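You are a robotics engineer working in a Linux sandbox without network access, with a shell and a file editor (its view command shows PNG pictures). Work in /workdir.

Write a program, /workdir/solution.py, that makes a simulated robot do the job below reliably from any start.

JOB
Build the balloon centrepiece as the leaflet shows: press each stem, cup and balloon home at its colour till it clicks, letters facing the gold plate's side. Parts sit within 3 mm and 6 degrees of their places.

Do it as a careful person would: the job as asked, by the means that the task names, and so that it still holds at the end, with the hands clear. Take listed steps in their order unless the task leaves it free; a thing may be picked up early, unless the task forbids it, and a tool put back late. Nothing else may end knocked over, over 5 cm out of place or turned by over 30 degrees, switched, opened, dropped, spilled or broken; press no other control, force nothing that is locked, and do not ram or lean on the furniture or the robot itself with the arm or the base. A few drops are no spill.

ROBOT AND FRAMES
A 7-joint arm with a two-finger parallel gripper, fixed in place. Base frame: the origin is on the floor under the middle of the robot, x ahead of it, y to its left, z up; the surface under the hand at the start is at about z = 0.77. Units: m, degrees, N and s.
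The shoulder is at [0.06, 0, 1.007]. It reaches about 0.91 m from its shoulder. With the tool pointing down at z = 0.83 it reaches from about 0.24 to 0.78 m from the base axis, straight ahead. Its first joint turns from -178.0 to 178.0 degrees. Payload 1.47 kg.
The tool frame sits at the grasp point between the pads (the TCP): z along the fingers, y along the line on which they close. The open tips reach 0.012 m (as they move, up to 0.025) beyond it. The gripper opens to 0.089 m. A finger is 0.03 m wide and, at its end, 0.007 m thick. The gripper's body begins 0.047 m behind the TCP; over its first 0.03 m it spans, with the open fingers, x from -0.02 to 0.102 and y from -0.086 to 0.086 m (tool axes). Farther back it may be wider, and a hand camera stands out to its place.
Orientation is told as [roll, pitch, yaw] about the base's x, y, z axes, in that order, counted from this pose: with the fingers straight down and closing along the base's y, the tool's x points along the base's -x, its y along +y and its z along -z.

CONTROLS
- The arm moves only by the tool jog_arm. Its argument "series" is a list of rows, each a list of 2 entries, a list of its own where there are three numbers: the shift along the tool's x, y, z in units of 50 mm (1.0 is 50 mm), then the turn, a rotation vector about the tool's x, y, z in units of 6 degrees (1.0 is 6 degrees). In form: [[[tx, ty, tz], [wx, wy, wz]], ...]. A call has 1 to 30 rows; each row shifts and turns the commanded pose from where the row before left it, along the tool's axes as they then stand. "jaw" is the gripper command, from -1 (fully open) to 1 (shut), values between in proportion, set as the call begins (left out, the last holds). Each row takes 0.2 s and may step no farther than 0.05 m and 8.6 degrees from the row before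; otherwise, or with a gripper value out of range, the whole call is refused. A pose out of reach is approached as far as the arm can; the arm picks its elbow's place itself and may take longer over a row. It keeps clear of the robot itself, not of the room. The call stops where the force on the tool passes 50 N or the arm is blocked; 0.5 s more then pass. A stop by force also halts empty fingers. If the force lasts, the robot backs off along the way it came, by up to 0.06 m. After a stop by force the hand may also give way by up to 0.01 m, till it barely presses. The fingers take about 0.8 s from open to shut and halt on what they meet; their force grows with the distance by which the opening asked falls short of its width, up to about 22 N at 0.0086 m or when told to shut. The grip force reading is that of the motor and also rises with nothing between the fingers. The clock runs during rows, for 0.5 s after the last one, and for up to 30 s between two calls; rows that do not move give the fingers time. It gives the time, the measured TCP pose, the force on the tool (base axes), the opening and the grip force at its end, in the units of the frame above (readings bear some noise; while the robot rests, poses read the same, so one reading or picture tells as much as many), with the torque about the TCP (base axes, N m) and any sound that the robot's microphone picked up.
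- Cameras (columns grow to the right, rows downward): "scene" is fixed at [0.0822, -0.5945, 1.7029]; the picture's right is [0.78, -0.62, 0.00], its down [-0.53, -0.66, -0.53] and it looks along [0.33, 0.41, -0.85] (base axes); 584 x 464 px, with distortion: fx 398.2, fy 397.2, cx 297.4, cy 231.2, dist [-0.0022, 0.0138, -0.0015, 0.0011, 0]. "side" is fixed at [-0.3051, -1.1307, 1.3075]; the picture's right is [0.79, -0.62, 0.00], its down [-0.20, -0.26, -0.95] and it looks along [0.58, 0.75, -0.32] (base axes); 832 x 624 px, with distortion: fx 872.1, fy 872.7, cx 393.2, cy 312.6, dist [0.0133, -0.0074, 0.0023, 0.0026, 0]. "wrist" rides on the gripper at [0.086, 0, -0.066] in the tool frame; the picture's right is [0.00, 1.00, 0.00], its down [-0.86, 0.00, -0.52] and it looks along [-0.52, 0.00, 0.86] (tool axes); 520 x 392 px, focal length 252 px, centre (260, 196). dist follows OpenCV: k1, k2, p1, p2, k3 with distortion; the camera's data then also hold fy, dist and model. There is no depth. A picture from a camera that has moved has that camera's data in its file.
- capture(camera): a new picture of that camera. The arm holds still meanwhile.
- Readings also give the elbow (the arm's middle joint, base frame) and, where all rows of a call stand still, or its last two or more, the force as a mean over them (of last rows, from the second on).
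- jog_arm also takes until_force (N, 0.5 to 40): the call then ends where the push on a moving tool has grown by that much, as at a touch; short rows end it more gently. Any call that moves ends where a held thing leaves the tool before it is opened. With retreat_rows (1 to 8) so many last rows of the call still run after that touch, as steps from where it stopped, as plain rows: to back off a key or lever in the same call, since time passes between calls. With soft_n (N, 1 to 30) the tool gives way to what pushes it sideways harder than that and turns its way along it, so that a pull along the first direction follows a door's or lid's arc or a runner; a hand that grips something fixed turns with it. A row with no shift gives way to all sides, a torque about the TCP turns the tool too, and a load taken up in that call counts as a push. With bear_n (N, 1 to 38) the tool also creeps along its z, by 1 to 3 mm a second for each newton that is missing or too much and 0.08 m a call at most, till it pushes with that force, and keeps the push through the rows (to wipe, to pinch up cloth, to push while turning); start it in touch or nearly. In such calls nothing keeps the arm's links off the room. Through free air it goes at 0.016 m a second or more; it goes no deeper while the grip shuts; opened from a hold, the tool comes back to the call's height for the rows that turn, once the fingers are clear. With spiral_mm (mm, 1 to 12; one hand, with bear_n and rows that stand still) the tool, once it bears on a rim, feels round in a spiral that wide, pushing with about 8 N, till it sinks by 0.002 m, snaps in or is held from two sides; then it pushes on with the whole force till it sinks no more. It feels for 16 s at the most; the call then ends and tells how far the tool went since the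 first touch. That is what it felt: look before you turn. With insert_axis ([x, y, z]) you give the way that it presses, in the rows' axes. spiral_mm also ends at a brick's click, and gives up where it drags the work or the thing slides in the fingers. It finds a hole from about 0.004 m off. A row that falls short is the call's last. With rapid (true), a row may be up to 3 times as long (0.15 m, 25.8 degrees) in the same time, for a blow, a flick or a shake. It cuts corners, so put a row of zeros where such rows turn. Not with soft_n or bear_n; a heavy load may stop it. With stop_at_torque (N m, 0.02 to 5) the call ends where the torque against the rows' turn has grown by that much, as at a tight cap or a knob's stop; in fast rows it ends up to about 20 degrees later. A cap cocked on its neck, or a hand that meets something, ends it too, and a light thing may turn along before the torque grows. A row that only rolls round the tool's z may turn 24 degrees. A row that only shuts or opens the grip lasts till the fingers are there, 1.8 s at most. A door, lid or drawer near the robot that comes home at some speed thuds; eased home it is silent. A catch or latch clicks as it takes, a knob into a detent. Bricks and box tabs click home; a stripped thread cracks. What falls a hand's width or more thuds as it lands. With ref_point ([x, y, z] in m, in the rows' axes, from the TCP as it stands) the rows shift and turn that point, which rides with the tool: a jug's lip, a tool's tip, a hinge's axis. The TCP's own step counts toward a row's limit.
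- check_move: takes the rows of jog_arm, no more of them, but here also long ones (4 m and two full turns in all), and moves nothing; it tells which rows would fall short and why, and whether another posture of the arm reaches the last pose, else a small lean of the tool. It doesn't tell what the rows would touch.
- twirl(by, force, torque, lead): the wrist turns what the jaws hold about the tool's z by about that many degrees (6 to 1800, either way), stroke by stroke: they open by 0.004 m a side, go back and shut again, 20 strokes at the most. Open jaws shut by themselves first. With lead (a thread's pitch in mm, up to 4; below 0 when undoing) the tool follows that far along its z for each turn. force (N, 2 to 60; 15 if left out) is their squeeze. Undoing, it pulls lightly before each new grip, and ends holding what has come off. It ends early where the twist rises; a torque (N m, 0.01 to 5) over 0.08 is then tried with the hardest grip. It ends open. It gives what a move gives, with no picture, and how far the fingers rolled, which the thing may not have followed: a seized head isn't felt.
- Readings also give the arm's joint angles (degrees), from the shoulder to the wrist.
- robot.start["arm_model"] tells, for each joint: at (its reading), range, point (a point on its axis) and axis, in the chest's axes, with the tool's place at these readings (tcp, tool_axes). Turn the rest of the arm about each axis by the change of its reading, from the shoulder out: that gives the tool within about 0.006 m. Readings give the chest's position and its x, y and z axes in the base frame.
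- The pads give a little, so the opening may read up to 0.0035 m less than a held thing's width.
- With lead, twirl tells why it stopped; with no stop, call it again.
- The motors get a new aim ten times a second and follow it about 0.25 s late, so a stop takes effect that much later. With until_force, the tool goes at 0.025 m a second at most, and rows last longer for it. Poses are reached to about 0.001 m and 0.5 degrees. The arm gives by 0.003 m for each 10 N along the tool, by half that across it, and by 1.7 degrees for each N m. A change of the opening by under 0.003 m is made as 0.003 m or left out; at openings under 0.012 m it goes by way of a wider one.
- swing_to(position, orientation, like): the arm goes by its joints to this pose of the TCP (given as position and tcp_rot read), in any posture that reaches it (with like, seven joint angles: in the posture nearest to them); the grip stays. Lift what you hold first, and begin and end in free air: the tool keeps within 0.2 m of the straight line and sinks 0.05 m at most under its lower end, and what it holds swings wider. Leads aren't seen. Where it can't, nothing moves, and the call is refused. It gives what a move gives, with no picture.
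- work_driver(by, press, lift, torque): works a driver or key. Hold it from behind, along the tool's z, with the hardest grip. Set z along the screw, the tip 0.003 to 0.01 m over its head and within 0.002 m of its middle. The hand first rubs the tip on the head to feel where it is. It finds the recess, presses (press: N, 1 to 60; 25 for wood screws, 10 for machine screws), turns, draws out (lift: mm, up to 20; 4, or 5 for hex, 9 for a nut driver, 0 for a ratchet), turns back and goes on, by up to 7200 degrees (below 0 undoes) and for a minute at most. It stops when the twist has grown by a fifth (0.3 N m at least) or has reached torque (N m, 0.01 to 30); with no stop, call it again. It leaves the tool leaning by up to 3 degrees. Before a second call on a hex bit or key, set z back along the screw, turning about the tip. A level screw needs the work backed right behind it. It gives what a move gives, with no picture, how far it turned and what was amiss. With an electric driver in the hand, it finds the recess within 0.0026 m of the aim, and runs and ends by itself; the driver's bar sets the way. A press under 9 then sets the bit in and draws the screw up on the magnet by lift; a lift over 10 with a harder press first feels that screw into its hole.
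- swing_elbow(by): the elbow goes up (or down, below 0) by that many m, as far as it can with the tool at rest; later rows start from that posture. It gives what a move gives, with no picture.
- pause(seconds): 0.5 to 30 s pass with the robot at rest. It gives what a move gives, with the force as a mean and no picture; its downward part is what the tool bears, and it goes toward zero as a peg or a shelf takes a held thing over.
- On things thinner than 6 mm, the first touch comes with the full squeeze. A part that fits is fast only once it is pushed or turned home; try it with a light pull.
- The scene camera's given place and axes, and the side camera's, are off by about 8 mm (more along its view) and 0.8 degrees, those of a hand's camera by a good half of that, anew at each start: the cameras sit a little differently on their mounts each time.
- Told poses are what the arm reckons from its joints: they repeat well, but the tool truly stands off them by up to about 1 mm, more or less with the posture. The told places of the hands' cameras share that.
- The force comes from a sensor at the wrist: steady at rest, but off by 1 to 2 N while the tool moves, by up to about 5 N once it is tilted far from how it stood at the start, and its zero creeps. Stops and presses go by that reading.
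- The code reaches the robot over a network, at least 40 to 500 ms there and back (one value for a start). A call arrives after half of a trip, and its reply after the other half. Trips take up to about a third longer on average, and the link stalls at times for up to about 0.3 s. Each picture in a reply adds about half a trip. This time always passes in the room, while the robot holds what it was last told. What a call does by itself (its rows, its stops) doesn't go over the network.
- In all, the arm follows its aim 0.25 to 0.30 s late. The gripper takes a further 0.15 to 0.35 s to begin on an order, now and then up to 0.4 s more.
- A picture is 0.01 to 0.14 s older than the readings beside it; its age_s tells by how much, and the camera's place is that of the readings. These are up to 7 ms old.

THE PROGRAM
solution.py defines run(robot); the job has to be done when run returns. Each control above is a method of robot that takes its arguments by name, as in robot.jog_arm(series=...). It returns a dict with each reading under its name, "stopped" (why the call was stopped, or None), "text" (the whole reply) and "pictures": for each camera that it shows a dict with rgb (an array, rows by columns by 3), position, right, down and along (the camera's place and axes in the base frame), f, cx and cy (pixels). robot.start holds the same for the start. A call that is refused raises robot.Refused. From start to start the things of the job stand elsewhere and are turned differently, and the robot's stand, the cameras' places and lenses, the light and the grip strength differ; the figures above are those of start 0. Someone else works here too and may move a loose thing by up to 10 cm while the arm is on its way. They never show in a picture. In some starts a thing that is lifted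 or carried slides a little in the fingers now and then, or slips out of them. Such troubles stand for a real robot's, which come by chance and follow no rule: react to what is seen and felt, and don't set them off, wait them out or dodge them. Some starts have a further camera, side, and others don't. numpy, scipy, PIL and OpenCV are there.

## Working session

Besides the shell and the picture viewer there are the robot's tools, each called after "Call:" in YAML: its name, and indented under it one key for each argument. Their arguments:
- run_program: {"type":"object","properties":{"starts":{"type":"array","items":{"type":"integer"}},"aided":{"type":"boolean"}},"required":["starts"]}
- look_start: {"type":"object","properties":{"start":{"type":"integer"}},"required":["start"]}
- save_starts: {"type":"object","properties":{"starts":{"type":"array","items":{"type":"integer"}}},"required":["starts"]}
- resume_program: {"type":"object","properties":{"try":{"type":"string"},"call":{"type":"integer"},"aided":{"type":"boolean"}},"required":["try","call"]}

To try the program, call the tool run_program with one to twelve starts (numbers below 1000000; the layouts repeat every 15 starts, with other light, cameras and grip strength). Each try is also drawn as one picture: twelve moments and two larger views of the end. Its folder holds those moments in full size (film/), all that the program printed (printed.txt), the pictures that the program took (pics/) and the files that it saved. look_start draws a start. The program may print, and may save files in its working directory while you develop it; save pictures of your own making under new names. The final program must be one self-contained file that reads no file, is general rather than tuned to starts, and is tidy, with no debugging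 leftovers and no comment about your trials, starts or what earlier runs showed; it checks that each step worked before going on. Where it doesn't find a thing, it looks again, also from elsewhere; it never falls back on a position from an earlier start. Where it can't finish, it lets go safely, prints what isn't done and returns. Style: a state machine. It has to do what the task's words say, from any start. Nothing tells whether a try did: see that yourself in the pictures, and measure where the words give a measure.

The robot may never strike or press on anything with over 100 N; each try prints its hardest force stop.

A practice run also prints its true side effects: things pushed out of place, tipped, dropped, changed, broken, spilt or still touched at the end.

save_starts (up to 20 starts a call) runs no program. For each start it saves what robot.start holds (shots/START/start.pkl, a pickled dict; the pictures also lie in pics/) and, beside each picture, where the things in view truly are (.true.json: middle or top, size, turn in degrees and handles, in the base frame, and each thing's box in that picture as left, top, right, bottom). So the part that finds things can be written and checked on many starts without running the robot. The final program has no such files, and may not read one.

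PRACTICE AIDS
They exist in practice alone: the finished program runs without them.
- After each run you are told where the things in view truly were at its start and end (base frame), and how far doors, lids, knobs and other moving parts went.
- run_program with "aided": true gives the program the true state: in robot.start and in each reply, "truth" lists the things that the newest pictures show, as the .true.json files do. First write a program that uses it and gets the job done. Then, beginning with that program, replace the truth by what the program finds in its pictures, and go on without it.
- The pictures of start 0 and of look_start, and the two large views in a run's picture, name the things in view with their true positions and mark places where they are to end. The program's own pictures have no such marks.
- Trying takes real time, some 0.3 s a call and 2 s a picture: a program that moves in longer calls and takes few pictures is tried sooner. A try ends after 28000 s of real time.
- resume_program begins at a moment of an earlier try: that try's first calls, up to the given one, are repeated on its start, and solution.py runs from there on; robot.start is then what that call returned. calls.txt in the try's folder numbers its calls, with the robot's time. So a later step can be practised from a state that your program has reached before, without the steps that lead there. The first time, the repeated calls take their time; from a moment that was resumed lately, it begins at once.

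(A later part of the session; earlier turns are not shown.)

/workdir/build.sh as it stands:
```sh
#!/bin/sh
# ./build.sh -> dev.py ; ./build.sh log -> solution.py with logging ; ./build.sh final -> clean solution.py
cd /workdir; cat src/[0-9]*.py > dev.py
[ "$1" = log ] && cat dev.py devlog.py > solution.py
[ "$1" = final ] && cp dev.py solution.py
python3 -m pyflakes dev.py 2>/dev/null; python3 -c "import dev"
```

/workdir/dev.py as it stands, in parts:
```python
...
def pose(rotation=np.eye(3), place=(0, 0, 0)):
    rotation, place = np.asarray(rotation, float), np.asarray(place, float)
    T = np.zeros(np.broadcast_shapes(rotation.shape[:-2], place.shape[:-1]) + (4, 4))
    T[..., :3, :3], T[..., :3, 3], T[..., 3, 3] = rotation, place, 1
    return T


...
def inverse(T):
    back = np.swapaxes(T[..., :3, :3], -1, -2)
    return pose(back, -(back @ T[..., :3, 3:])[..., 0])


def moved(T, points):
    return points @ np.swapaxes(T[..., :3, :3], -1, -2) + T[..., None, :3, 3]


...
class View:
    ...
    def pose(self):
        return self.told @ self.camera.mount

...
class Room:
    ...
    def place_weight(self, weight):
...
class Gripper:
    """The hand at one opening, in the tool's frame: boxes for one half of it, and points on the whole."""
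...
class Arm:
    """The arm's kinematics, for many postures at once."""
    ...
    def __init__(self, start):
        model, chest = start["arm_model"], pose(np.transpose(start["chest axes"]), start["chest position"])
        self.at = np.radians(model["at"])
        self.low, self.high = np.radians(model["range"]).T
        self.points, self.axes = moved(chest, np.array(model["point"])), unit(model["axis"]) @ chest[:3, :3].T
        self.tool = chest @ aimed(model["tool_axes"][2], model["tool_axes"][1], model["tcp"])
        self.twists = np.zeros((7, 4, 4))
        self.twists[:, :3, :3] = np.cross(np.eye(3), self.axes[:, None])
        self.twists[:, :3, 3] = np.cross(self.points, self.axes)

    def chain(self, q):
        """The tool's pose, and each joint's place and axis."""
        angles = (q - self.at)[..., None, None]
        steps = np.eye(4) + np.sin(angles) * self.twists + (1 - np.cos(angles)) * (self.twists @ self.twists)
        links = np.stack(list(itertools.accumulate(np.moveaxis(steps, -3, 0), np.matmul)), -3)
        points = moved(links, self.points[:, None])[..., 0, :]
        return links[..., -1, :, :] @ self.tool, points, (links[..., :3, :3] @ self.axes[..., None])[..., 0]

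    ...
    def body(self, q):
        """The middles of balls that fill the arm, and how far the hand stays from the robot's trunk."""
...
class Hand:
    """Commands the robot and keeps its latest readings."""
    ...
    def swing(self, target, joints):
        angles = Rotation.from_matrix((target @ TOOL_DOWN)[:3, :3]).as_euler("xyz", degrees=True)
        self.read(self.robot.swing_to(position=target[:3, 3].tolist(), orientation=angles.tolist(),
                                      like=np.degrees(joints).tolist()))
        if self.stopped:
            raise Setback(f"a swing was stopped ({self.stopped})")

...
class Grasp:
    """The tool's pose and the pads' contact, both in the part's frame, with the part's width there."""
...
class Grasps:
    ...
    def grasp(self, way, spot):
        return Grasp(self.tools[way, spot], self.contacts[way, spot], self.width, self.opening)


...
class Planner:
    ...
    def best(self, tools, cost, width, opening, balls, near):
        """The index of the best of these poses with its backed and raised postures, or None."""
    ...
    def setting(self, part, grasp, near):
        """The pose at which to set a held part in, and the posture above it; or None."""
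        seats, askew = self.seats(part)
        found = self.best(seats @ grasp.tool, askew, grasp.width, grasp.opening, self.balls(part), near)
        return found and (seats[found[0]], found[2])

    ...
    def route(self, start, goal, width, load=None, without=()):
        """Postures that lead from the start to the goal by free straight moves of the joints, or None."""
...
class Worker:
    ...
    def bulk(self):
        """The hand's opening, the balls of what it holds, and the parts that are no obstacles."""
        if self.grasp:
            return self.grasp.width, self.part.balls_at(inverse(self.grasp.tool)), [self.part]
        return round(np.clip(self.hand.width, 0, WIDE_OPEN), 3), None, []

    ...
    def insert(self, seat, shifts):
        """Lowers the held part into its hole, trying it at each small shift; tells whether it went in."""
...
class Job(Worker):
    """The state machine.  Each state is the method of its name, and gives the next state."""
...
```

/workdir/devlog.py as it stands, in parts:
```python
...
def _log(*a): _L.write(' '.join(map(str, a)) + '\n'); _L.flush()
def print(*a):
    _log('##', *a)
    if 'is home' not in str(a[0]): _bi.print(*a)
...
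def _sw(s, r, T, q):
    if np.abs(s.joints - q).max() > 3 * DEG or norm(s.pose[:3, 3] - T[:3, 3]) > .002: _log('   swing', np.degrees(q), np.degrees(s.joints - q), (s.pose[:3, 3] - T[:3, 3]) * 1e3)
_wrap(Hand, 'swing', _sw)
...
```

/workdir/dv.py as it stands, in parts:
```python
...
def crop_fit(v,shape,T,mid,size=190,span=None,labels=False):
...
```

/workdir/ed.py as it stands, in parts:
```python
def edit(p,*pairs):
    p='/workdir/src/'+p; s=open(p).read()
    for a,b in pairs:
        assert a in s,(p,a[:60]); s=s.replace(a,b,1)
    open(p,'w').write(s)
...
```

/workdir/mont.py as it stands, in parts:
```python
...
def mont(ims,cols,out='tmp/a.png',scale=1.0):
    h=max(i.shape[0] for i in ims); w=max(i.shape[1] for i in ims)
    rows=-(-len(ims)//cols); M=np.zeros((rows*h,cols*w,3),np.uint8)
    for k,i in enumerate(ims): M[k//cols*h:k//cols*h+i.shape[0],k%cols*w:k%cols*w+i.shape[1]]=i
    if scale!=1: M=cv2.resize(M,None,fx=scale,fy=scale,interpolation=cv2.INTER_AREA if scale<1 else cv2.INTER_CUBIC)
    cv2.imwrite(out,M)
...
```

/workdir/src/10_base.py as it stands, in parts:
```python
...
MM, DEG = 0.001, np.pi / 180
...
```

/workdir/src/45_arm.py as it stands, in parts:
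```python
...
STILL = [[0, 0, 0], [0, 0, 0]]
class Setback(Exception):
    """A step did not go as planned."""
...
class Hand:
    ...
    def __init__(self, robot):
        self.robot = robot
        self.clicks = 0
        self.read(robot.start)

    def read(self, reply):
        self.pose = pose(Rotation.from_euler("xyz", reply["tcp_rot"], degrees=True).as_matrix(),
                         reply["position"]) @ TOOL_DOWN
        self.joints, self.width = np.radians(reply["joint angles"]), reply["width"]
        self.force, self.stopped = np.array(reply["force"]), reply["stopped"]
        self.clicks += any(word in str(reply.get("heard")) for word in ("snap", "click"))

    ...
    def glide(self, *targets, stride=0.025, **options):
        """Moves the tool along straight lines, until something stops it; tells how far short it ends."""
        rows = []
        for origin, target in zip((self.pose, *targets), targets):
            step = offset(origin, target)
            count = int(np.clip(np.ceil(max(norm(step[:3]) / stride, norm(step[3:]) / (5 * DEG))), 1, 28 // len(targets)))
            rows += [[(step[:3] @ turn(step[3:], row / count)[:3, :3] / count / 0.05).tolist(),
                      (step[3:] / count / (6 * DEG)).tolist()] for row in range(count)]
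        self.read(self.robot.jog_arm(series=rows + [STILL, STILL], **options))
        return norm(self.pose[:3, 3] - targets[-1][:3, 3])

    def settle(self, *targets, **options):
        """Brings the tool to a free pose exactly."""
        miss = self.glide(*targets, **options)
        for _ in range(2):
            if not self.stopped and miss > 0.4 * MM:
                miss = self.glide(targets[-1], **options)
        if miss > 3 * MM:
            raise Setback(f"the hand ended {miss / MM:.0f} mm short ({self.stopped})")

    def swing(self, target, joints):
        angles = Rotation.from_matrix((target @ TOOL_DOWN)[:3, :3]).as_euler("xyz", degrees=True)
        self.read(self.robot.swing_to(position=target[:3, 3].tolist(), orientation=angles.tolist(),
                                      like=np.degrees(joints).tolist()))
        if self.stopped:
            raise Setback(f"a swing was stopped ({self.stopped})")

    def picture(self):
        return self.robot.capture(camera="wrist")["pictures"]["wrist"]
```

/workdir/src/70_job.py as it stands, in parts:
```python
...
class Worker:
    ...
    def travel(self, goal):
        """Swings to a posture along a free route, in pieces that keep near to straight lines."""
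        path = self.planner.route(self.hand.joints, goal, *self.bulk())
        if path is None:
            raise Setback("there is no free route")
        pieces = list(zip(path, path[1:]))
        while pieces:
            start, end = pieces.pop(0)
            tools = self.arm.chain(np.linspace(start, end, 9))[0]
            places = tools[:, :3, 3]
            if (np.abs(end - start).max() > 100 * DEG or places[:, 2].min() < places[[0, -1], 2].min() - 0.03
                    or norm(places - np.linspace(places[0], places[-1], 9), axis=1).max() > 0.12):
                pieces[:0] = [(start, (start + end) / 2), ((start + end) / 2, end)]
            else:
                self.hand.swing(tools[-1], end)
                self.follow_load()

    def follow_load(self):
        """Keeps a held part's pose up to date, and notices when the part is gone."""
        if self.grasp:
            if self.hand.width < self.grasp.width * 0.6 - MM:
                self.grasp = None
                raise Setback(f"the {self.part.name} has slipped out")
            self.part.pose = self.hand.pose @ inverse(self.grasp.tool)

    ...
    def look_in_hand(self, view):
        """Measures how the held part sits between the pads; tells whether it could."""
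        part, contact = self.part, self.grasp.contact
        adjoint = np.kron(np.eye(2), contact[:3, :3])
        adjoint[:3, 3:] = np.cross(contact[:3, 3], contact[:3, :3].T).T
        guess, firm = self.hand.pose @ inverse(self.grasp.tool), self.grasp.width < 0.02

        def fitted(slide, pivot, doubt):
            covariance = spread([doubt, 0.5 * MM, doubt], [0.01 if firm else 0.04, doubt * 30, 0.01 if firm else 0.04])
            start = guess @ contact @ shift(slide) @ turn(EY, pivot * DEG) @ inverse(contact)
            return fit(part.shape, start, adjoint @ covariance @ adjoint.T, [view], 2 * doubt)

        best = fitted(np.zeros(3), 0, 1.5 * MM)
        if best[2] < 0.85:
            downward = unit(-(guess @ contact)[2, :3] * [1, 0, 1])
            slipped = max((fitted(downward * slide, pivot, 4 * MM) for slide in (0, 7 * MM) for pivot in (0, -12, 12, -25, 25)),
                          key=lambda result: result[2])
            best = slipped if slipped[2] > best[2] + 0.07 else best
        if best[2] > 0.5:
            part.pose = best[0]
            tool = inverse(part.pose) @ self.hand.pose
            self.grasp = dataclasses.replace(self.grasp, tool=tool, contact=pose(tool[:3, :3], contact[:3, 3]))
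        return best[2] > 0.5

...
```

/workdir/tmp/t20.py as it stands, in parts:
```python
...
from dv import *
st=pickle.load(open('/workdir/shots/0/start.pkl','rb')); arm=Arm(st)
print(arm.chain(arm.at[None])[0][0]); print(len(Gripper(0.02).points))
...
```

View /workdir/runs/013_start0/film.png

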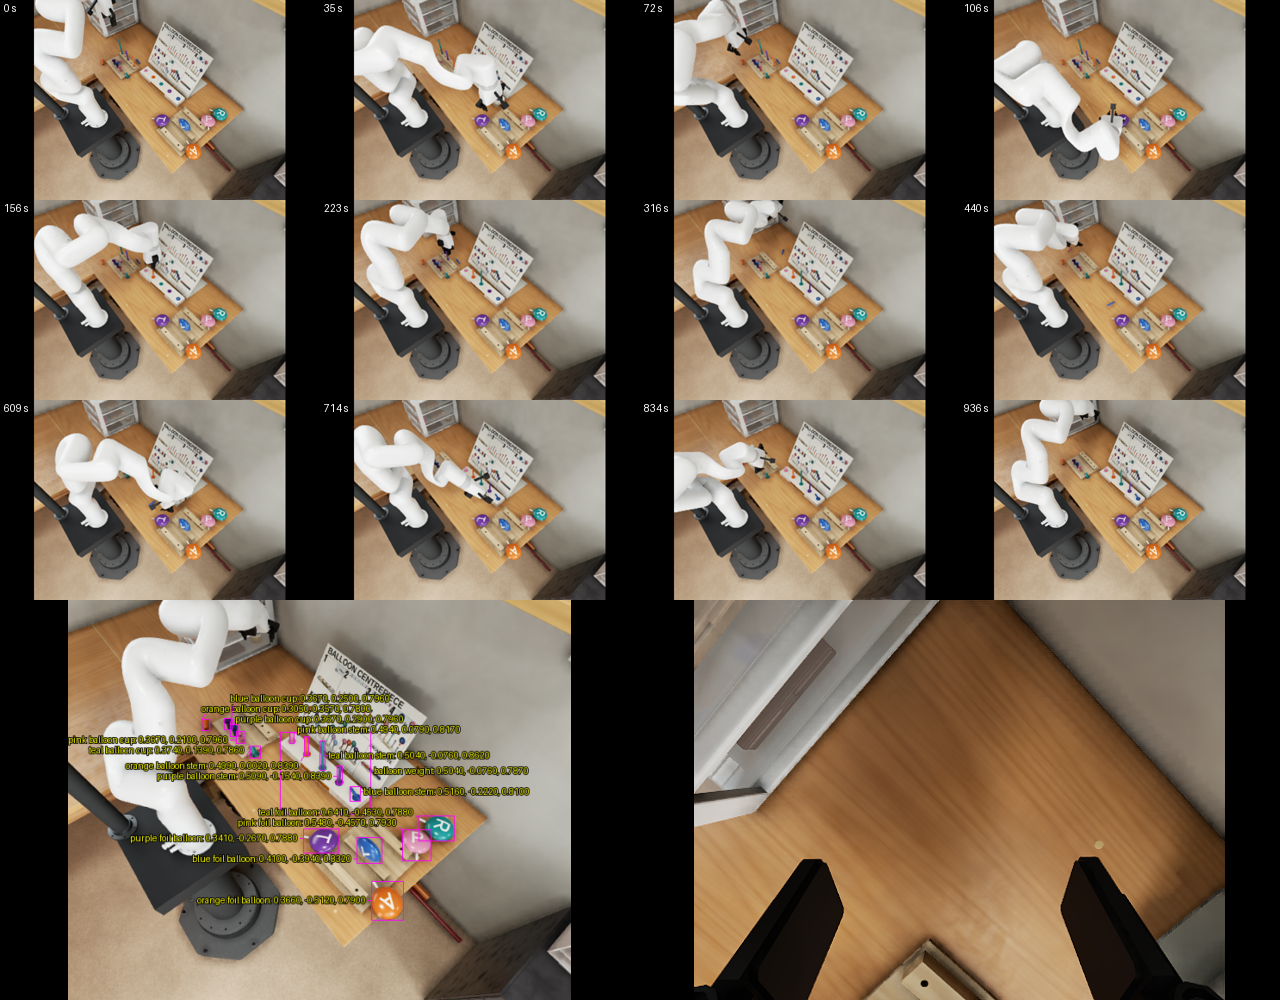

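```bash
cd /workdir && cat dv.py | head -70; cat mont.py
```

```text
# development helpers
import pickle,glob,sys,time
from dev import *
np.set_printoptions(precision=2,suppress=True,linewidth=200)
def load_views(pattern,camera):
    vs=[]
    for f in sorted(glob.glob(pattern),key=lambda s:s[-6:]):
        o=pickle.load(open(f,'rb'))
        if 'pictures' in o and 'wrist' in o['pictures'] and 'pose' in o:
            v=View(o['pictures']['wrist'],camera); v.name=f.split('/')[-1][:-4]; v.o=o; vs.append(v)
    return vs
def draw(view,items,scale=3,crop=None,labels=False):
    im=(np.clip(view.rgb,0,1)*255).astype(np.uint8)[:,:,::-1]
    if labels: im=np.array([[180,105,255],[0,120,255],[160,160,0],[160,0,120],[255,60,0],[255,255,255],[0,0,0],[110,130,130]],np.uint8)[view.label]
    im=cv2.resize(np.ascontiguousarray(im),None,fx=scale,fy=scale,interpolation=cv2.INTER_CUBIC if not labels else cv2.INTER_NEAREST)
    for shape,T in items:
        tv=inverse(view.pose)@T; P,N,C=outline(shape,tv,view)
        if len(P):
            for u in view.pixels(moved(tv,P)):
                cv2.circle(im,tuple(np.rint((u+.5)*scale-.5).astype(int).tolist()),0 if scale<3 else 1,(0,255,0),-1)
    if crop is not None:
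        c=((view.project(crop[0][None])[0]+.5)*scale).astype(int); h=crop[1]
        im=cv2.copyMakeBorder(im,h,h,h,h,0); c=np.clip(c,0,[im.shape[1]-2*h-1,im.shape[0]-2*h-1]); im=im[c[1]:c[1]+2*h,c[0]:c[0]+2*h].copy()
    return im
def truth_axes(t):
    """candidate rotations from yaw (heading of local x) and tilt"""
    return t['centre'],t['yaw'],t['tilt']
def weight_pose(T):
    t=T['balloon weight']; return shift(np.array(t['centre'])+UP*0.017)@turn(UP,t['yaw']*DEG)
STARTS=(0,1,2,4,6,8,10,12,14)
def load_start(s,calib=True):
    cam=Camera()
    if s: vs=load_views(f'/workdir/runs/012_start{s}/[hwsb][0-9]*.pkl',cam); T=pickle.load(open(f'/workdir/runs/012_start{s}/T.pkl','rb'))
    else:
        vs=load_views('/workdir/runs/004_start0/[wsb][0-9]*.pkl',cam); T={t['name']:t for v in vs for t in v.o['truth']}
    W=None
    if calib: W,=calibrate(cam,[(DISCS,weight_pose(T),spread([.02,.02,.002],[.001,.001,.05]))],vs,0.014)
    return cam,vs,T,W
def truth_guesses(t,off):
    # local x has heading yaw; z has the given tilt
    out=[]; y=t['yaw']*DEG
    for el in np.arange(-85,86,5)*DEG:
        x=np.array([np.cos(y)*np.cos(el),np.sin(y)*np.cos(el),np.sin(el)])
        u=unit(UP-x*x[2]); v=np.cross(x,u); c=np.cos(t['tilt']*DEG)/u[2]
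        if abs(c)>1.001: continue
        for sg in (1,-1):
            z=u*c+v*sg*np.sqrt(max(0,1-c*c)); out.append(pose(np.c_[x,np.cross(z,x),z],np.array(t['centre'])+z*off))
    return out
def crop_fit(v,shape,T,mid,size=190,span=None,labels=False):
    tv=inverse(v.pose)@T; P,N,C=outline(shape,tv,v); c=v.project(mid[None])[0]
    d=(mid-v.pose[:3,3])@v.pose[:3,2]; half=span*v.focal/d; k=size/2/half
    M=np.array([[k,0,size/2-k*c[0]],[0,k,size/2-k*c[1]]])
    src=(np.clip(v.rgb,0,1)*255).astype(np.uint8)[:,:,::-1].copy()
    if labels: src=np.array([[180,105,255],[0,120,255],[160,160,0],[160,0,120],[255,60,0],[255,255,255],[0,0,0],[110,130,130]],np.uint8)[v.label]
    im=cv2.warpAffine(src,M,(size,size),flags=cv2.INTER_CUBIC)
    if len(P):
        px=v.pixels(moved(tv,P)); g,h=find_edges(v,px,N,C,2)
        hid=v.camera.room.screens.hide(v.pose[:3,3],moved(T,P)) if v.camera.room else np.zeros(len(P),bool)
        for u,gg,hh,h2 in zip(px,g,h,hid):
            u=np.rint(M@np.r_[u,1]).astype(int); col=(255,255,0) if h2 else (0,255,0) if abs(gg)<1 else (255,128,0) if hh else (0,0,255)
            cv2.circle(im,tuple(u.tolist()),1,col,-1)
    cv2.putText(im,getattr(v,'name',''),(2,10),0,.4,(255,255,255),1)
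    return im
import sys,pickle,cv2,numpy as np,glob
def load(f):
    if f.endswith('.pkl'):
        o=pickle.load(open(f,'rb')); p=o['pictures'] if 'pictures' in o else {'x':o}
        return list(p.values())[0]['rgb'][:,:,::-1].copy()
    return cv2.imread(f)
def mont(ims,cols,out='tmp/a.png',scale=1.0):
    h=max(i.shape[0] for i in ims); w=max(i.shape[1] for i in ims)
    rows=-(-len(ims)//cols); M=np.zeros((rows*h,cols*w,3),np.uint8)
    for k,i in enumerate(ims): M[k//cols*h:k//cols*h+i.shape[0],k%cols*w:k%cols*w+i.shape[1]]=i
    if scale!=1: M=cv2.resize(M,None,fx=scale,fy=scale,interpolation=cv2.INTER_AREA if scale<1 else cv2.INTER_CUBIC)
    cv2.imwrite(out,M)
if __name__=='__main__':
    cols=int(sys.argv[1]); sc=float(sys.argv[2]); ims=[]
    for f in sys.argv[3:]:
        i=load(f); cv2.putText(i,f.split('/')[-1][:-4],(3,14),0,0.5,(0,0,255),1); ims.append(i)
    mont(ims,cols,scale=sc)
```

```bash
cd /workdir && cat > rv.py <<'E'
# replay helpers: rebuild the job's state at a saved picture
from dv import *
import dev
from mont import mont
class FakeRobot:
    class Refused(Exception): pass
    def __init__(s,start): s.start=start
def start_of(run):
    n=int(run.rstrip('/').split('start')[-1]); return pickle.load(open(f'/workdir/shots/{n%15}/start.pkl','rb'))
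def rundir(r):
    return r if '/' in str(r) else glob.glob(f'/workdir/runs/{r}' if '_' in str(r) else f'/workdir/runs/{int(r):03d}_*')[0]
def load(run,n,job=None):
    run=rundir(run); o=pickle.load(open(f'{run}/v{n:03d}.pkl','rb'))
    j=job
    if j is None:
        j=Job(FakeRobot(start_of(run)))
        j.camera.mount=o['mount']; j.camera.gains=o['gains']; j.room.__dict__.update(o['room']); j.room.place_weight(j.room.weight)
        for p,(T,C,m) in zip(j.parts,o['parts']): p.pose,p.covariance,p.mounted=T,C,m
        j.grasp=o['grasp'] and Grasp(**o['grasp']); j.part=None if o['part'] is None else j.parts[o['part']]
        j.hand.pose=o['pose']; j.hand.joints=o['joints']; j.hand.width=o['width']
    fingers=[moved(o['pose'],c) for c in Gripper(o['width']).fingers]
    v=View(o['pictures']['wrist'],j.camera,fingers); v.name=f'v{n}'; v.o=o; v.truth={t['name']:t for t in o.get('truth',[])}
    return j,v
def views(run,ns,state=None):
    j=load(run,state or ns[-1])[0]; return j,[load(run,n,j)[1] for n in ns]
def P(j,name): return next(p for p in j.parts if p.name==name)
def inhand(run,ns,size=300):
    ims=[]
    for n in ns:
        j,v=load(run,n); T=j.hand.pose@inverse(j.grasp.tool); sp=max(j.part.top,-j.part.foot)*1.2
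        ims.append([crop_fit(v,j.part.shape,T,T[:3,3],size,sp,l) for l in (False,True)])
    mont([i[0] for i in ims]+[i[1] for i in ims],len(ims))
E
python3 -c "
from rv import *
inhand(13,[21,25,33,45,47,59],260)"
```

```text
(no output)
```

View /workdir/tmp/a.png

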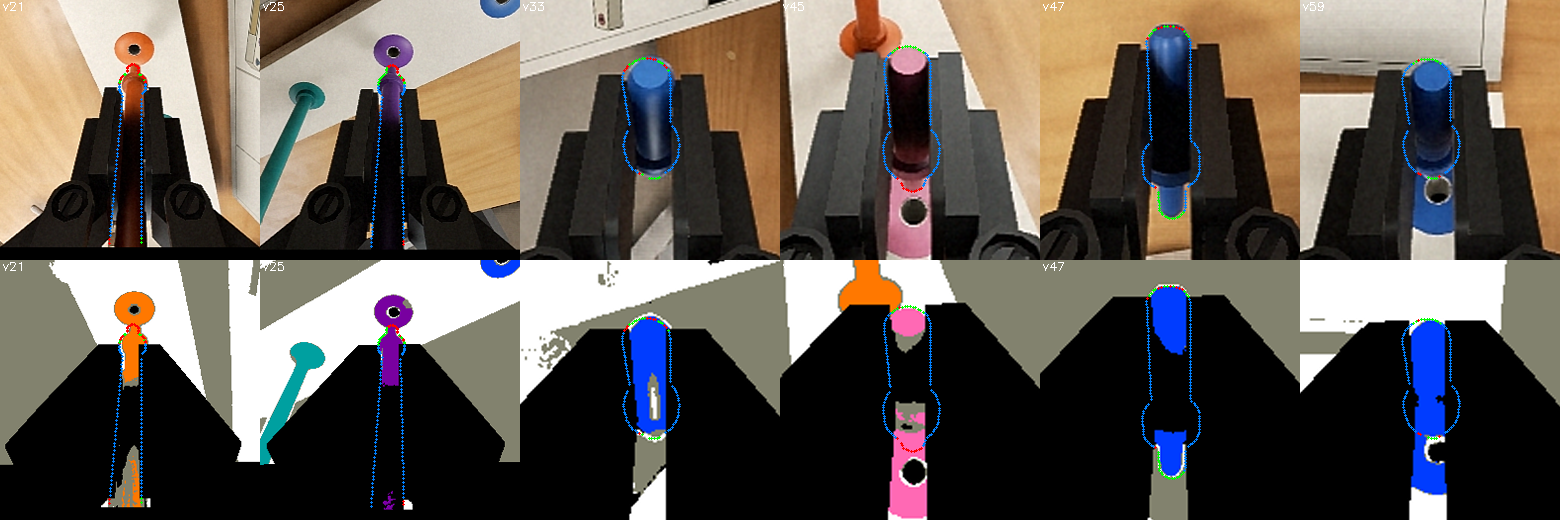

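```bash
cd /workdir && sed -n 160,172p runs/013_start0/calls.txt; cat > tmp/t30.py <<'E'
import sys; sys.path.insert(0,'/workdir')
from rv import *
for n in (33,53):
    j,v=load(13,n)
    plan=j.planner.setting(j.part,j.grasp,j.hand.joints)
    path=j.planner.route(j.hand.joints,plan[1],*j.bulk())
    print(np.degrees(path)); print(j.arm.chain(path)[0][:,:3,3])
    for a,b in zip(path,path[1:]):
        q=np.linspace(a,b,9); print(j.arm.chain(q)[0][:,:3,3].T*100, j.arm.body(q)[1]*100)
print(np.degrees(j.arm.low),np.degrees(j.arm.high))
E
python3 tmp/t30.py
```

```text
160 342.6 s jog_arm
161 344.0 s jog_arm
162 347.4 s jog_arm
163 348.9 s jog_arm
164 351.7 s jog_arm
165 354.4 s swing_to
166 357.1 s jog_arm
167 360.0 s jog_arm
168 362.7 s jog_arm
169 363.0 s capture
170 365.9 s swing_to
171 367.4 s swing_to
172 373.5 s jog_arm
[[ -9.7  -18.8   21.3  140.3    1.    18.9  105.4 ]
 [-52.72  26.97  -3.91 142.73 -63.78 -66.5   10.77]
 [-52.41  34.94  -3.4  141.45 -60.39 -69.66   4.44]]
[[ 0.56  0.1   1.04]
 [ 0.49 -0.23  0.91]
 [ 0.49 -0.23  0.87]]
[[ 55.51  58.94  60.96  61.65  61.11  59.45  56.78  53.25  49.01]
 [  9.59   3.07  -3.06  -8.57 -13.3  -17.15 -20.08 -22.14 -23.42]
 [103.61 102.71 101.44  99.81  97.88  95.8   93.76  91.97  90.67]] [19.84 19.43 18.92 18.42 17.94 17.48 17.06 16.23 14.74]
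[[ 49.01  49.02  49.04  49.05  49.05  49.05  49.04  49.02  49.01]
 [-23.42 -23.43 -23.44 -23.45 -23.45 -23.45 -23.44 -23.43 -23.42]
 [ 90.67  90.18  89.68  89.19  88.69  88.19  87.68  87.18  86.67]] [14.74 14.68 14.61 14.54 14.48 14.41 14.34 14.28 14.21]
[[-36.9  -32.5   11.2  154.2   -2.5   32.8   84.  ]
 [-52.39  34.87  -3.39 141.5  -60.48 -69.68   4.44]]
[[ 0.41 -0.19  0.98]
 [ 0.49 -0.23  0.87]]
[[ 40.63  43.61  46.33  48.67  50.45  51.49  51.65  50.84  49.  ]
 [-18.69 -22.48 -25.33 -27.14 -27.93 -27.74 -26.74 -25.17 -23.36]
 [ 97.55  97.07  96.16  94.81  93.1   91.21  89.36  87.79  86.7 ]] [13.82 14.15 14.47 14.81 15.16 15.54 15.95 15.05 14.19]
[-175. -116. -175.   -3. -175.  -95. -175.] [175. 118. 175. 181. 175. 178. 175.]
```

```bash
cd /workdir && cp solution.py tmp/sol_log.py && cat > tmp/exp1.py <<'E'

def run(robot):
    import pickle
    np.set_printoptions(precision=1, suppress=True, linewidth=250)
    hand = Hand(robot)
    arm = Arm(START)
    goal = np.radians([-52.39, 34.87, -3.39, 141.5, -60.48, -69.68, 4.44])
    print('at', np.degrees(hand.joints), hand.pose[:3, 3] * 100)
    def attempt(q, tag):
        T = arm.chain(q[None])[0][0]
        try:
            hand.swing(T, q); print(tag, 'ok', np.degrees(q), np.degrees(hand.joints - q)); return True
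        except robot.Refused as e:
            print(tag, 'refused', np.degrees(q), T[:3, 3] * 100, e); return False
    start = hand.joints
    attempt(goal, 'goal')
    for k in range(1, 9):
        attempt(start + (goal - start) * k / 8, k)
    attempt(start, 'back')
    attempt(goal, 'goal')
E
python3 - <<'E'
import pickle
s=pickle.load(open('/workdir/shots/0/start.pkl','rb'))
st={k:s[k] for k in ('arm_model','chest axes','chest position')}
open('/workdir/tmp/START0.py','w').write('\nSTART = '+repr(st)+'\n')
print(repr(st)[:300])
E
cat dev.py tmp/START0.py tmp/exp1.py > solution.py
```

```text
{'arm_model': {'at': [37.9, -4.99, 0.44, 97.83, 0.03, 87.18, -141.67], 'range': [[-175.0, 175.0], [-116.0, 118.0], [-175.0, 175.0], [-3.0, 181.0], [-175.0, 175.0], [-95.0, 178.0], [-175.0, 175.0]], 'point': [[0.06, 0.0, 0.0], [0.06, 0.0, 0.0], [0.0399, -0.0157, 0.2919], [0.0809, 0.0168, 0.2965], [0.
```

Call:
resume_program:
  try: "013_start0"
  call: 165

```text
start 0: the program crashed; ended at 365 s after 9 calls; force stops 1, the hardest at 67 N; side effects: balloon foil orange on the floor; balloon stem blue is still touched; balloon stem purple is still touched; picture: runs/014_start0/film.png
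truly, at the start (base frame, m): balloon weight middle [0.504, -0.076, 0.787], turned -86.0 degrees; pink balloon stem middle [0.407, 0.281, 0.785], turned 34.0 degrees; orange balloon stem middle [0.457, 0.17, 0.831], turned -90.0 degrees; teal balloon stem middle [0.457, 0.33, 0.853], turned -90.0 degrees; purple balloon stem middle [0.457, 0.25, 0.831], turned -90.0 degrees; blue balloon stem middle [0.513, 0.21, 0.777], turned 161.0 degrees; pink balloon cup middle [0.367, 0.21, 0.796], turned -90.0 degrees; orange balloon cup middle [0.305, 0.357, 0.78], turned 154.0 degrees; teal balloon cup middle [0.374, 0.139, 0.786], turned -104.0 degrees; purple balloon cup middle [0.367, 0.29, 0.796], turned -90.0 degrees; blue balloon cup middle [0.367, 0.25, 0.796], turned -90.0 degrees; pink foil balloon middle [0.548, -0.457, 0.793], turned 130.0 degrees; orange foil balloon middle [0.366, -0.512, 0.79], turned -8.0 degrees; teal foil balloon middle [0.641, -0.453, 0.788], turned 23.0 degrees; purple foil balloon middle [0.341, -0.267, 0.788], turned -147.0 degrees; blue foil balloon middle [0.41, -0.394, 0.832], turned -87.0 degrees
truly, at the end (base frame, m): balloon weight middle [0.488, -0.122, 0.789], turned -86.0 degrees; pink balloon stem middle [0.407, 0.281, 0.785], turned 34.0 degrees; orange balloon stem middle [0.48, -0.044, 0.841], turned -106.0 degrees; teal balloon stem middle [0.484, -0.122, 0.863], turned -140.0 degrees; purple balloon stem middle [0.49, -0.201, 0.841], turned -134.0 degrees; blue balloon stem middle [0.535, -0.203, 0.875], turned -44.0 degrees; pink balloon cup middle [0.367, 0.21, 0.796], turned -90.0 degrees; orange balloon cup middle [0.305, 0.357, 0.78], turned 154.0 degrees; teal balloon cup middle [0.374, 0.139, 0.786],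 turned -107.0 degrees; purple balloon cup middle [0.367, 0.29, 0.796], turned -90.0 degrees; blue balloon cup middle [0.367, 0.25, 0.796], turned -90.0 degrees; pink foil balloon middle [0.547, -0.462, 0.79], turned 137.0 degrees; orange foil balloon middle [0.364, -0.602, 0.466], turned 5.0 degrees; teal foil balloon middle [0.641, -0.453, 0.788], turned 23.0 degrees; purple foil balloon middle [0.341, -0.269, 0.788], turned -146.0 degrees; blue foil balloon middle [0.41, -0.401, 0.832], turned -89.0 degrees
at [-22.7  -9.6  32.7 147.6 -12.6   2.  117.4] [55.5  9.4 94.6]
goal refused [-52.4  34.9  -3.4 141.5 -60.5 -69.7   4.4] [ 49.  -23.4  86.7] it found no way there; nothing moved
1 ok [-26.4  -4.   28.2 146.8 -18.6  -7.  103.3] [-1.1 -0.1  0.5 -0.2 -2.9  0.2  2.4]
2 ok [-30.1   1.5  23.7 146.1 -24.6 -15.9  89.2] [-1.2  0.1  0.4 -0.4 -3.   0.3  2.6]
3 ok [-33.8   7.1  19.2 145.3 -30.6 -24.9  75. ] [ 0.5 -0.3 -0.5  0.1  0.2  0.2  0.1]
4 ok [-37.5  12.6  14.7 144.6 -36.5 -33.8  60.9] [ 1.8 -0.7 -1.1  0.4  1.1  0.4  0.3]
5 ok [-41.3  18.2  10.1 143.8 -42.5 -42.8  46.8] [ 3.2 -6.  -0.1  0.   0.5  7.9  5.9]
6 ok [-45.   23.8   5.6 143.  -48.5 -51.8  32.7] [-0.   0.   0.1  0.1  0.2 -0.1 -0.3]
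7 ok [-48.7  29.3   1.1 142.3 -54.5 -60.7  18.6] [ 1.1 -1.4 -0.   0.4  0.5  0.8  0.5]
Traceback (most recent call last):
  File "solution.py", line 1984, in run
    attempt(start + (goal - start) * k / 8, k)
    ~~~~~~~^^^^^^^^^^^^^^^^^^^^^^^^^^^^^^^^^^^
  File "solution.py", line 1978, in attempt
    hand.swing(T, q); print(tag, 'ok', np.degrees(q), np.degrees(hand.joints - q)); return True
    ~~~~~~~~~~^^^^^^
  File "solution.py", line 1047, in swing
    raise Setback(f"a swing was stopped ({self.stopped})")
<run_path>.Setback: a swing was stopped (the force on the tool passed its limit at 67 N (the readings are from after the stop); the commanded pose is now the measured one)
```

```bash
cd /workdir && cat ed.py && python3 - <<'E'
from ed import *
edit('45_arm.py',
("""        self.clicks = 0
        self.read(robot.start)
""","""        self.clicks = 0
        self.read(robot.start)
        self.aim = self.pose
"""),
("""        rows = []
        for origin, target in zip((self.pose, *targets), targets):
""","""        rows = []
        begin = self.pose if norm(self.pose[:3, 3] - self.aim[:3, 3]) < 2 * MM else self.aim
        for origin, target in zip((begin, *targets), targets):
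"""),
("""        self.read(self.robot.jog_arm(series=rows + [STILL, STILL], **options))
""","""        self.read(self.robot.jog_arm(series=rows + [STILL, STILL], **options))
        self.aim = self.pose if self.stopped else targets[-1]
"""),
("""        for _ in range(2):
            if not self.stopped and miss > 0.4 * MM:
""","""        for allowed in (0.6 * MM, 0.9 * MM):
            if not self.stopped and miss > allowed:
"""),
("""        self.read(self.robot.swing_to(position=target[:3, 3].tolist(), orientation=angles.tolist(),
                                      like=np.degrees(joints).tolist()))
        if self.stopped:
            raise Setback(f"a swing was stopped ({self.stopped})")
""","""        try:
            self.read(self.robot.swing_to(position=target[:3, 3].tolist(), orientation=angles.tolist(),
                                          like=np.degrees(joints).tolist()))
        except self.robot.Refused:
            return False
        self.aim = self.pose
        if self.stopped:
            raise Setback(f"a swing was stopped ({self.stopped})")
        return True
"""),
("""    def swing(self, target, joints):
""","""    def swing(self, target, joints):
        \"\"\"Goes to a pose by the joints; tells whether the robot took the order.\"\"\"
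"""))
edit('70_job.py',
("""            places = tools[:, :3, 3]
            if (np.abs(end - start).max() > 100 * DEG or places[:, 2].min() < places[[0, -1], 2].min() - 0.03
                    or norm(places - np.linspace(places[0], places[-1], 9), axis=1).max() > 0.12):
                pieces[:0] = [(start, (start + end) / 2), ((start + end) / 2, end)]
            else:
                self.hand.swing(tools[-1], end)
                self.follow_load()
""","""            places, size = tools[:, :3, 3], np.abs(end - start).max()
            straight = (size < 100 * DEG and places[:, 2].min() > places[[0, -1], 2].min() - 0.03
                        and norm(places - np.linspace(places[0], places[-1], 9), axis=1).max() < 0.12)
            if not (straight and self.hand.swing(tools[-1], end)):
                if size > 12 * DEG:
                    pieces[:0] = [(start, (start + end) / 2), ((start + end) / 2, end)]
                else:
                    self.hand.settle(tools[4], tools[-1])
            self.follow_load()
"""),
("""            best = slipped if slipped[2] > best[2] + 0.07 else best
""","""            best = slipped if slipped[2] > max(best[2] + 0.2, 0.75) else best
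"""))
E
python3 - <<'E'
s=open('/workdir/devlog.py').read()
s=s.replace("""    if np.abs(s.joints - q).max() > 3 * DEG or norm(s.pose[:3, 3] - T[:3, 3]) > .002: _log('   swing', np.degrees(q), np.degrees(s.joints - q), (s.pose[:3, 3] - T[:3, 3]) * 1e3)""",
"""    if not r: _log('   swing REFUSED', np.degrees(s.joints), np.degrees(q))
    else:
        e = norm(np.diff(_S['job'].arm.body(np.array([s.joints, q]))[0], axis=0), axis=-1).max()
        if e > .02 or norm(s.pose[:3, 3] - T[:3, 3]) > .002: _log(f'   swing off {e*1e3:.0f}', np.degrees(q), np.degrees(s.joints - q), (s.pose[:3, 3] - T[:3, 3]) * 1e3)""")
open('/workdir/devlog.py','w').write(s)
E
./build.sh log
```

```text
def edit(p,*pairs):
    p='/workdir/src/'+p; s=open(p).read()
    for a,b in pairs:
        assert a in s,(p,a[:60]); s=s.replace(a,b,1)
    open(p,'w').write(s)
def between(p,a,b,new):
    p='/workdir/src/'+p; s=open(p).read(); i=s.index(a); j=s.index(b,i) if b else len(s); open(p,'w').write(s[:i]+new+s[j:])
```

Call:
run_program:
  starts: [0,1]
  aided: true

```text
start 0: the program ran to its end; ended at 1200 s after 550 calls; force stops 0; side effects: none; picture: runs/015_start0/film.png
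truly, at the start (base frame, m): balloon weight middle [0.504, -0.076, 0.787], turned -86.0 degrees; pink balloon stem middle [0.407, 0.281, 0.785], turned 34.0 degrees; orange balloon stem middle [0.457, 0.17, 0.831], turned -90.0 degrees; teal balloon stem middle [0.457, 0.33, 0.853], turned -90.0 degrees; purple balloon stem middle [0.457, 0.25, 0.831], turned -90.0 degrees; blue balloon stem middle [0.513, 0.21, 0.777], turned 161.0 degrees; pink balloon cup middle [0.367, 0.21, 0.796], turned -90.0 degrees; orange balloon cup middle [0.305, 0.357, 0.78], turned 154.0 degrees; teal balloon cup middle [0.374, 0.139, 0.786], turned -104.0 degrees; purple balloon cup middle [0.367, 0.29, 0.796], turned -90.0 degrees; blue balloon cup middle [0.367, 0.25, 0.796], turned -90.0 degrees; pink foil balloon middle [0.548, -0.457, 0.793], turned 130.0 degrees; orange foil balloon middle [0.366, -0.512, 0.79], turned -8.0 degrees; teal foil balloon middle [0.641, -0.453, 0.788], turned 23.0 degrees; purple foil balloon middle [0.341, -0.267, 0.788], turned -147.0 degrees; blue foil balloon middle [0.41, -0.394, 0.832], turned -87.0 degrees
truly, at the end (base frame, m): balloon weight middle [0.504, -0.076, 0.787], turned -86.0 degrees; pink balloon stem middle [0.494, 0.079, 0.817], turned 95.0 degrees; orange balloon stem middle [0.499, 0.002, 0.839], turned -115.0 degrees; teal balloon stem middle [0.504, -0.076, 0.862], turned -145.0 degrees; purple balloon stem middle [0.509, -0.154, 0.839], turned -152.0 degrees; blue balloon stem middle [0.515, -0.232, 0.817], turned -10.0 degrees; pink balloon cup middle [0.494, 0.079, 0.85], turned -118.0 degrees; orange balloon cup middle [0.499, 0.002, 0.895], turned -24.0 degrees; teal balloon cup middle [0.504, -0.076, 0.94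], turned 101.0 degrees; purple balloon cup middle [0.509, -0.154, 0.895], turned -142.0 degrees; blue balloon cup middle [0.515, -0.232, 0.85], turned -138.0 degrees; pink foil balloon middle [0.548, -0.457, 0.793], turned 130.0 degrees; orange foil balloon middle [0.366, -0.512, 0.79], turned -8.0 degrees; teal foil balloon middle [0.641, -0.453, 0.788], turned 23.0 degrees; purple foil balloon middle [0.341, -0.267, 0.788], turned -147.0 degrees; blue foil balloon middle [0.515, -0.232, 0.903], turned -88.0 degrees
press: the blue balloon has not clicked
press: the blue balloon has not clicked
press: the blue balloon has not clicked
press: the blue balloon has not clicked
press: the blue balloon has not clicked
press: the blue balloon has not clicked
press: the blue balloon has not clicked
press: the blue balloon has not clicked
press: the blue balloon has not clicked
press: the blue balloon has not clicked
Not done: pink balloon, orange balloon, teal balloon, purple balloon, blue balloon

start 1: the program ran to its end; ended at 1526 s after 661 calls; force stops 0; side effects: none; picture: runs/015_start1/film.png
truly, at the start (base frame, m): balloon weight middle [0.454, -0.117, 0.787], turned -81.0 degrees; pink balloon stem middle [0.464, 0.274, 0.808], turned -75.0 degrees; orange balloon stem middle [0.494, 0.158, 0.831], turned -75.0 degrees; teal balloon stem middle [0.454, 0.312, 0.853], turned -75.0 degrees; purple balloon stem middle [0.474, 0.235, 0.831], turned -75.0 degrees; blue balloon stem middle [0.434, 0.161, 0.785], turned 122.0 degrees; pink balloon cup middle [0.397, 0.174, 0.796], turned -75.0 degrees; orange balloon cup middle [0.367, 0.29, 0.796], turned -75.0 degrees; teal balloon cup middle [0.407, 0.135, 0.796], turned -75.0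 degrees; purple balloon cup middle [0.377, 0.251, 0.796], turned -75.0 degrees; blue balloon cup middle [0.387, 0.212, 0.796], turned -75.0 degrees; pink foil balloon middle [0.495, -0.383, 0.832], turned -89.0 degrees; orange foil balloon middle [0.39, -0.55, 0.791], turned 9.0 degrees; teal foil balloon middle [0.735, -0.43, 0.788], turned -160.0 degrees; purple foil balloon middle [0.35, -0.349, 0.803], turned -167.0 degrees; blue foil balloon middle [0.406, -0.435, 0.832], turned -89.0 degrees
truly, at the end (base frame, m): balloon weight middle [0.454, -0.117, 0.787], turned -81.0 degrees; pink balloon stem middle [0.431, 0.037, 0.817], turned -56.0 degrees; orange balloon stem middle [0.443, -0.04, 0.839], turned -102.0 degrees; teal balloon stem middle [0.454, -0.117, 0.862], turned -131.0 degrees; purple balloon stem middle [0.466, -0.195, 0.839], turned -125.0 degrees; blue balloon stem middle [0.478, -0.272, 0.817], turned -156.0 degrees; pink balloon cup middle [0.431, 0.037, 0.85], turned -93.0 degrees; orange balloon cup middle [0.443, -0.04, 0.895], turned -103.0 degrees; teal balloon cup middle [0.454, -0.117, 0.94], turned -110.0 degrees; purple balloon cup middle [0.466, -0.195, 0.895], turned -141.0 degrees; blue balloon cup middle [0.478, -0.272, 0.85], turned -141.0 degrees; pink foil balloon middle [0.431, 0.037, 0.902], turned -82.0 degrees; orange foil balloon middle [0.443, -0.04, 0.947], turned -81.0 degrees; teal foil balloon middle [0.454, -0.117, 0.992], turned 98.0 degrees; purple foil balloon middle [0.466, -0.195, 0.947], turned -81.0 degrees; blue foil balloon middle [0.478, -0.272, 0.902], turned 99.0 degrees
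pick: the orange balloon is not between the pads as it should be
pick: the orange balloon is not between the pads as it should be
press: the orange balloon has not clicked
press: the orange balloon has not clicked
pick: the teal balloon is not between the pads as it should be
The centrepiece is built.
```

```bash
cd /workdir && cat > lg.sh <<'E'
#!/bin/sh
# lg.sh run [from-pattern] : brief log
f=$(ls -d /workdir/runs/$1* | head -1)/log.txt
grep -v -E '^   (glide|jaws|v[0-9]|swing off)|^CHOOSE|^ALIGN [a-z]* (stem|cup)|heard snap|is home' $f | sed -E 's/ at \[.*//; s/  +/ /g' | cut -c1-${2:-150}
E
chmod +x lg.sh; grep -n "SEAT blue balloon" runs/015_start0/log.txt; awk '/PICK blue balloon/{p=1} p' runs/015_start0/log.txt | head -70 | cut -c1-170; grep -c REFUSED runs/015_start*/log.txt; grep "swing off" runs/015_start*/log.txt | cut -c1-150 | head
```

```text
405:SEAT blue balloon t861 cpu46
PICK blue balloon t839 cpu46
   jaws 48.0 -> 48.4 F[-0.1 -0.1 -0.1]
   v062 c377
  recheck blue balloon True 0.81 err[-0.4  1.1 -0.5] tilt 0.7/0
   glide c378 miss[0.1 1.2 0.1] F[0.1 0.  0.6] w48.4 5 
   glide c379 miss[ 0.1 -0.4  0.2] F[0.3 0.  0.6] w48.4 5 
   glide c380 miss[ 0.2  0.2 -1. ] F[0.  0.1 0.7] w48.4 4 
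   jaws 0.0 -> 36.3 F[0.2 0.1 0.8]
   glide c382 miss[-0.3 -0.3  0.6] F[0.1 0.  0.4] w36.3  
SEAT blue balloon t861 cpu46
   v063 c384
  inhand [0.51, 0.49, 0.48, 0.49, 0.45, 0.25, 0.48, 0.45, 0.5, 0.38, 0.45] shift[-0.1 -0.3  1.2] turn[1.5 1.1 1.3] before err[-0.1  1.8 -0.9] tilt 0.2/1 after err[ 0.3  2
  weight True share 0.82 at [504.4 -77.4 803.5] yaw -86.2 ([0.504, -0.076, 0.787], -86.0)
   glide c385 miss[ 0.4 -1.2 -0.4] F[0.3 0.  0.5] w36.3  
   glide c386 miss[ 0.4  0.1 -0.3] F[0.2 0.1 0.5] w36.3  
   glide c387 miss[-0.1  0.1  2.6] F[0.4 1.7 1.8] w36.3 3 stopped in row 29: the force on the tool changed by as much 
   jaws 48.0 -> 48.0 F[0.3 0.1 0.7]
   glide c389 miss[ 0.5 -0.1 -0. ] F[0.1 0.1 0.5] w48.0  
ALIGN blue balloon t877 cpu46
   jaws 88.9 -> 88.9 F[0.1 0.  0.4]
   v064 c393
  weight True share 0.88 at [504.6 -76.7 803.7] yaw -86.1 ([0.504, -0.076, 0.787], -86.0)
  set blue balloon 0.83 off[ 0.  -1.3  1.9] yaw -0.7 err[-1.3 -0.4  0.9] tilt 1.1/0
PRESS blue balloon t884 cpu46
   jaws 0.0 -> 0.0 F[0.  0.3 0.1]
   glide c396 miss[-0.3  0.  -0.6] F[0.  0.2 0.1] w0.0 5 
   glide c397 miss[-0.3  0.1  0.6] F[-0.1  0.1  0. ] w0.0 5 
   glide c398 miss[ 2.4 -1.  10. ] F[-0.2  0.  14.6] w0.0 18 
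   glide c399 miss[ 0.2  0.9 -0.5] F[ 0.   0.1 -0.1] w0.0  
## press: the blue balloon has not clicked
RECOVER blue balloon t903 cpu47
   jaws 88.9 -> 88.9 F[ 0.   0.  -0.2]
   v065 c402
   v066 c404
   v067 c406
   v068 c408
  recheck blue balloon True 0.77 err[-0.3 -0.6 -0.7] tilt 0.4/0
CHOOSE  t914 cpu47
ALIGN blue balloon t914 cpu47
   v069 c410
  weight True share 0.55 at [504.3 -77.1 803.7] yaw -86.3 ([0.504, -0.076, 0.787], -86.0)
  set blue balloon 0.84 off[ 0.1 -0.6  1.9] yaw -0.3 err[-1.3 -0.8  0.9] tilt 0.9/0
PRESS blue balloon t917 cpu47
   jaws 0.0 -> 0.0 F[-0.1 -0.1 -0.3]
   glide c413 miss[-0.5 -0.3  0.5] F[0.2 0.1 0.1] w0.0 5 
   glide c414 miss[-0.5 -0.3 -0.5] F[0.  0.1 0. ] w0.0 5 
   glide c415 miss[ 2.1 -1.1 10.4] F[-0.4  0.2 13.2] w0.0 18 
   glide c416 miss[-0.3  0.4 -0.2] F[ 0.1  0.1 -0.1] w0.0  
## press: the blue balloon has not clicked
RECOVER blue balloon t935 cpu47
   jaws 88.9 -> 88.9 F[ 0.1  0.1 -0.1]
   v070 c419
   v071 c421
   v072 c423
   v073 c425
  recheck blue balloon True 0.76 err[-0.4 -0.7 -0.6] tilt 0.5/0
CHOOSE  t948 cpu48
ALIGN blue balloon t948 cpu48
   v074 c427
  weight True share 0.56 at [504.5 -77.2 803.6] yaw -86.3 ([0.504, -0.076, 0.787], -86.0)
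  set blue balloon 0.84 off[ 0.1 -0.4  2. ] yaw -0.5 err[-1.1 -0.9  0.9] tilt 0.9/0
PRESS blue balloon t951 cpu48
   jaws 0.0 -> 0.0 F[-0.2  0.1 -0.4]
   glide c430 miss[-0.3  0.  -0.7] F[0.1 0.  0. ] w0.0 5 
   glide c431 miss[-0.4  0.   0.6] F[-0.2  0.1  0. ] w0.0 5 
   glide c432 miss[ 2.1 -1.9 10.1] F[-0.2  0.3 14.3] w0.0 18 
   glide c433 miss[ 0.1  0.  -0.5] F[-0.3  0.2  0. ] w0.0  
## press: the blue balloon has not clicked
RECOVER blue balloon t969 cpu48
   jaws 88.9 -> 88.9 F[-0.2  0.1 -0.1]
runs/015_start0/log.txt:1
runs/015_start1/log.txt:10
runs/015_start0/log.txt:   swing off 3 [-12.4   7.   -5.8 120.7   1.1  52.4 -52.8] [ 0.3  0.1  0.   0.1  0.1  0.  -0. ] [ 0.6  2.4 -0.8]
```

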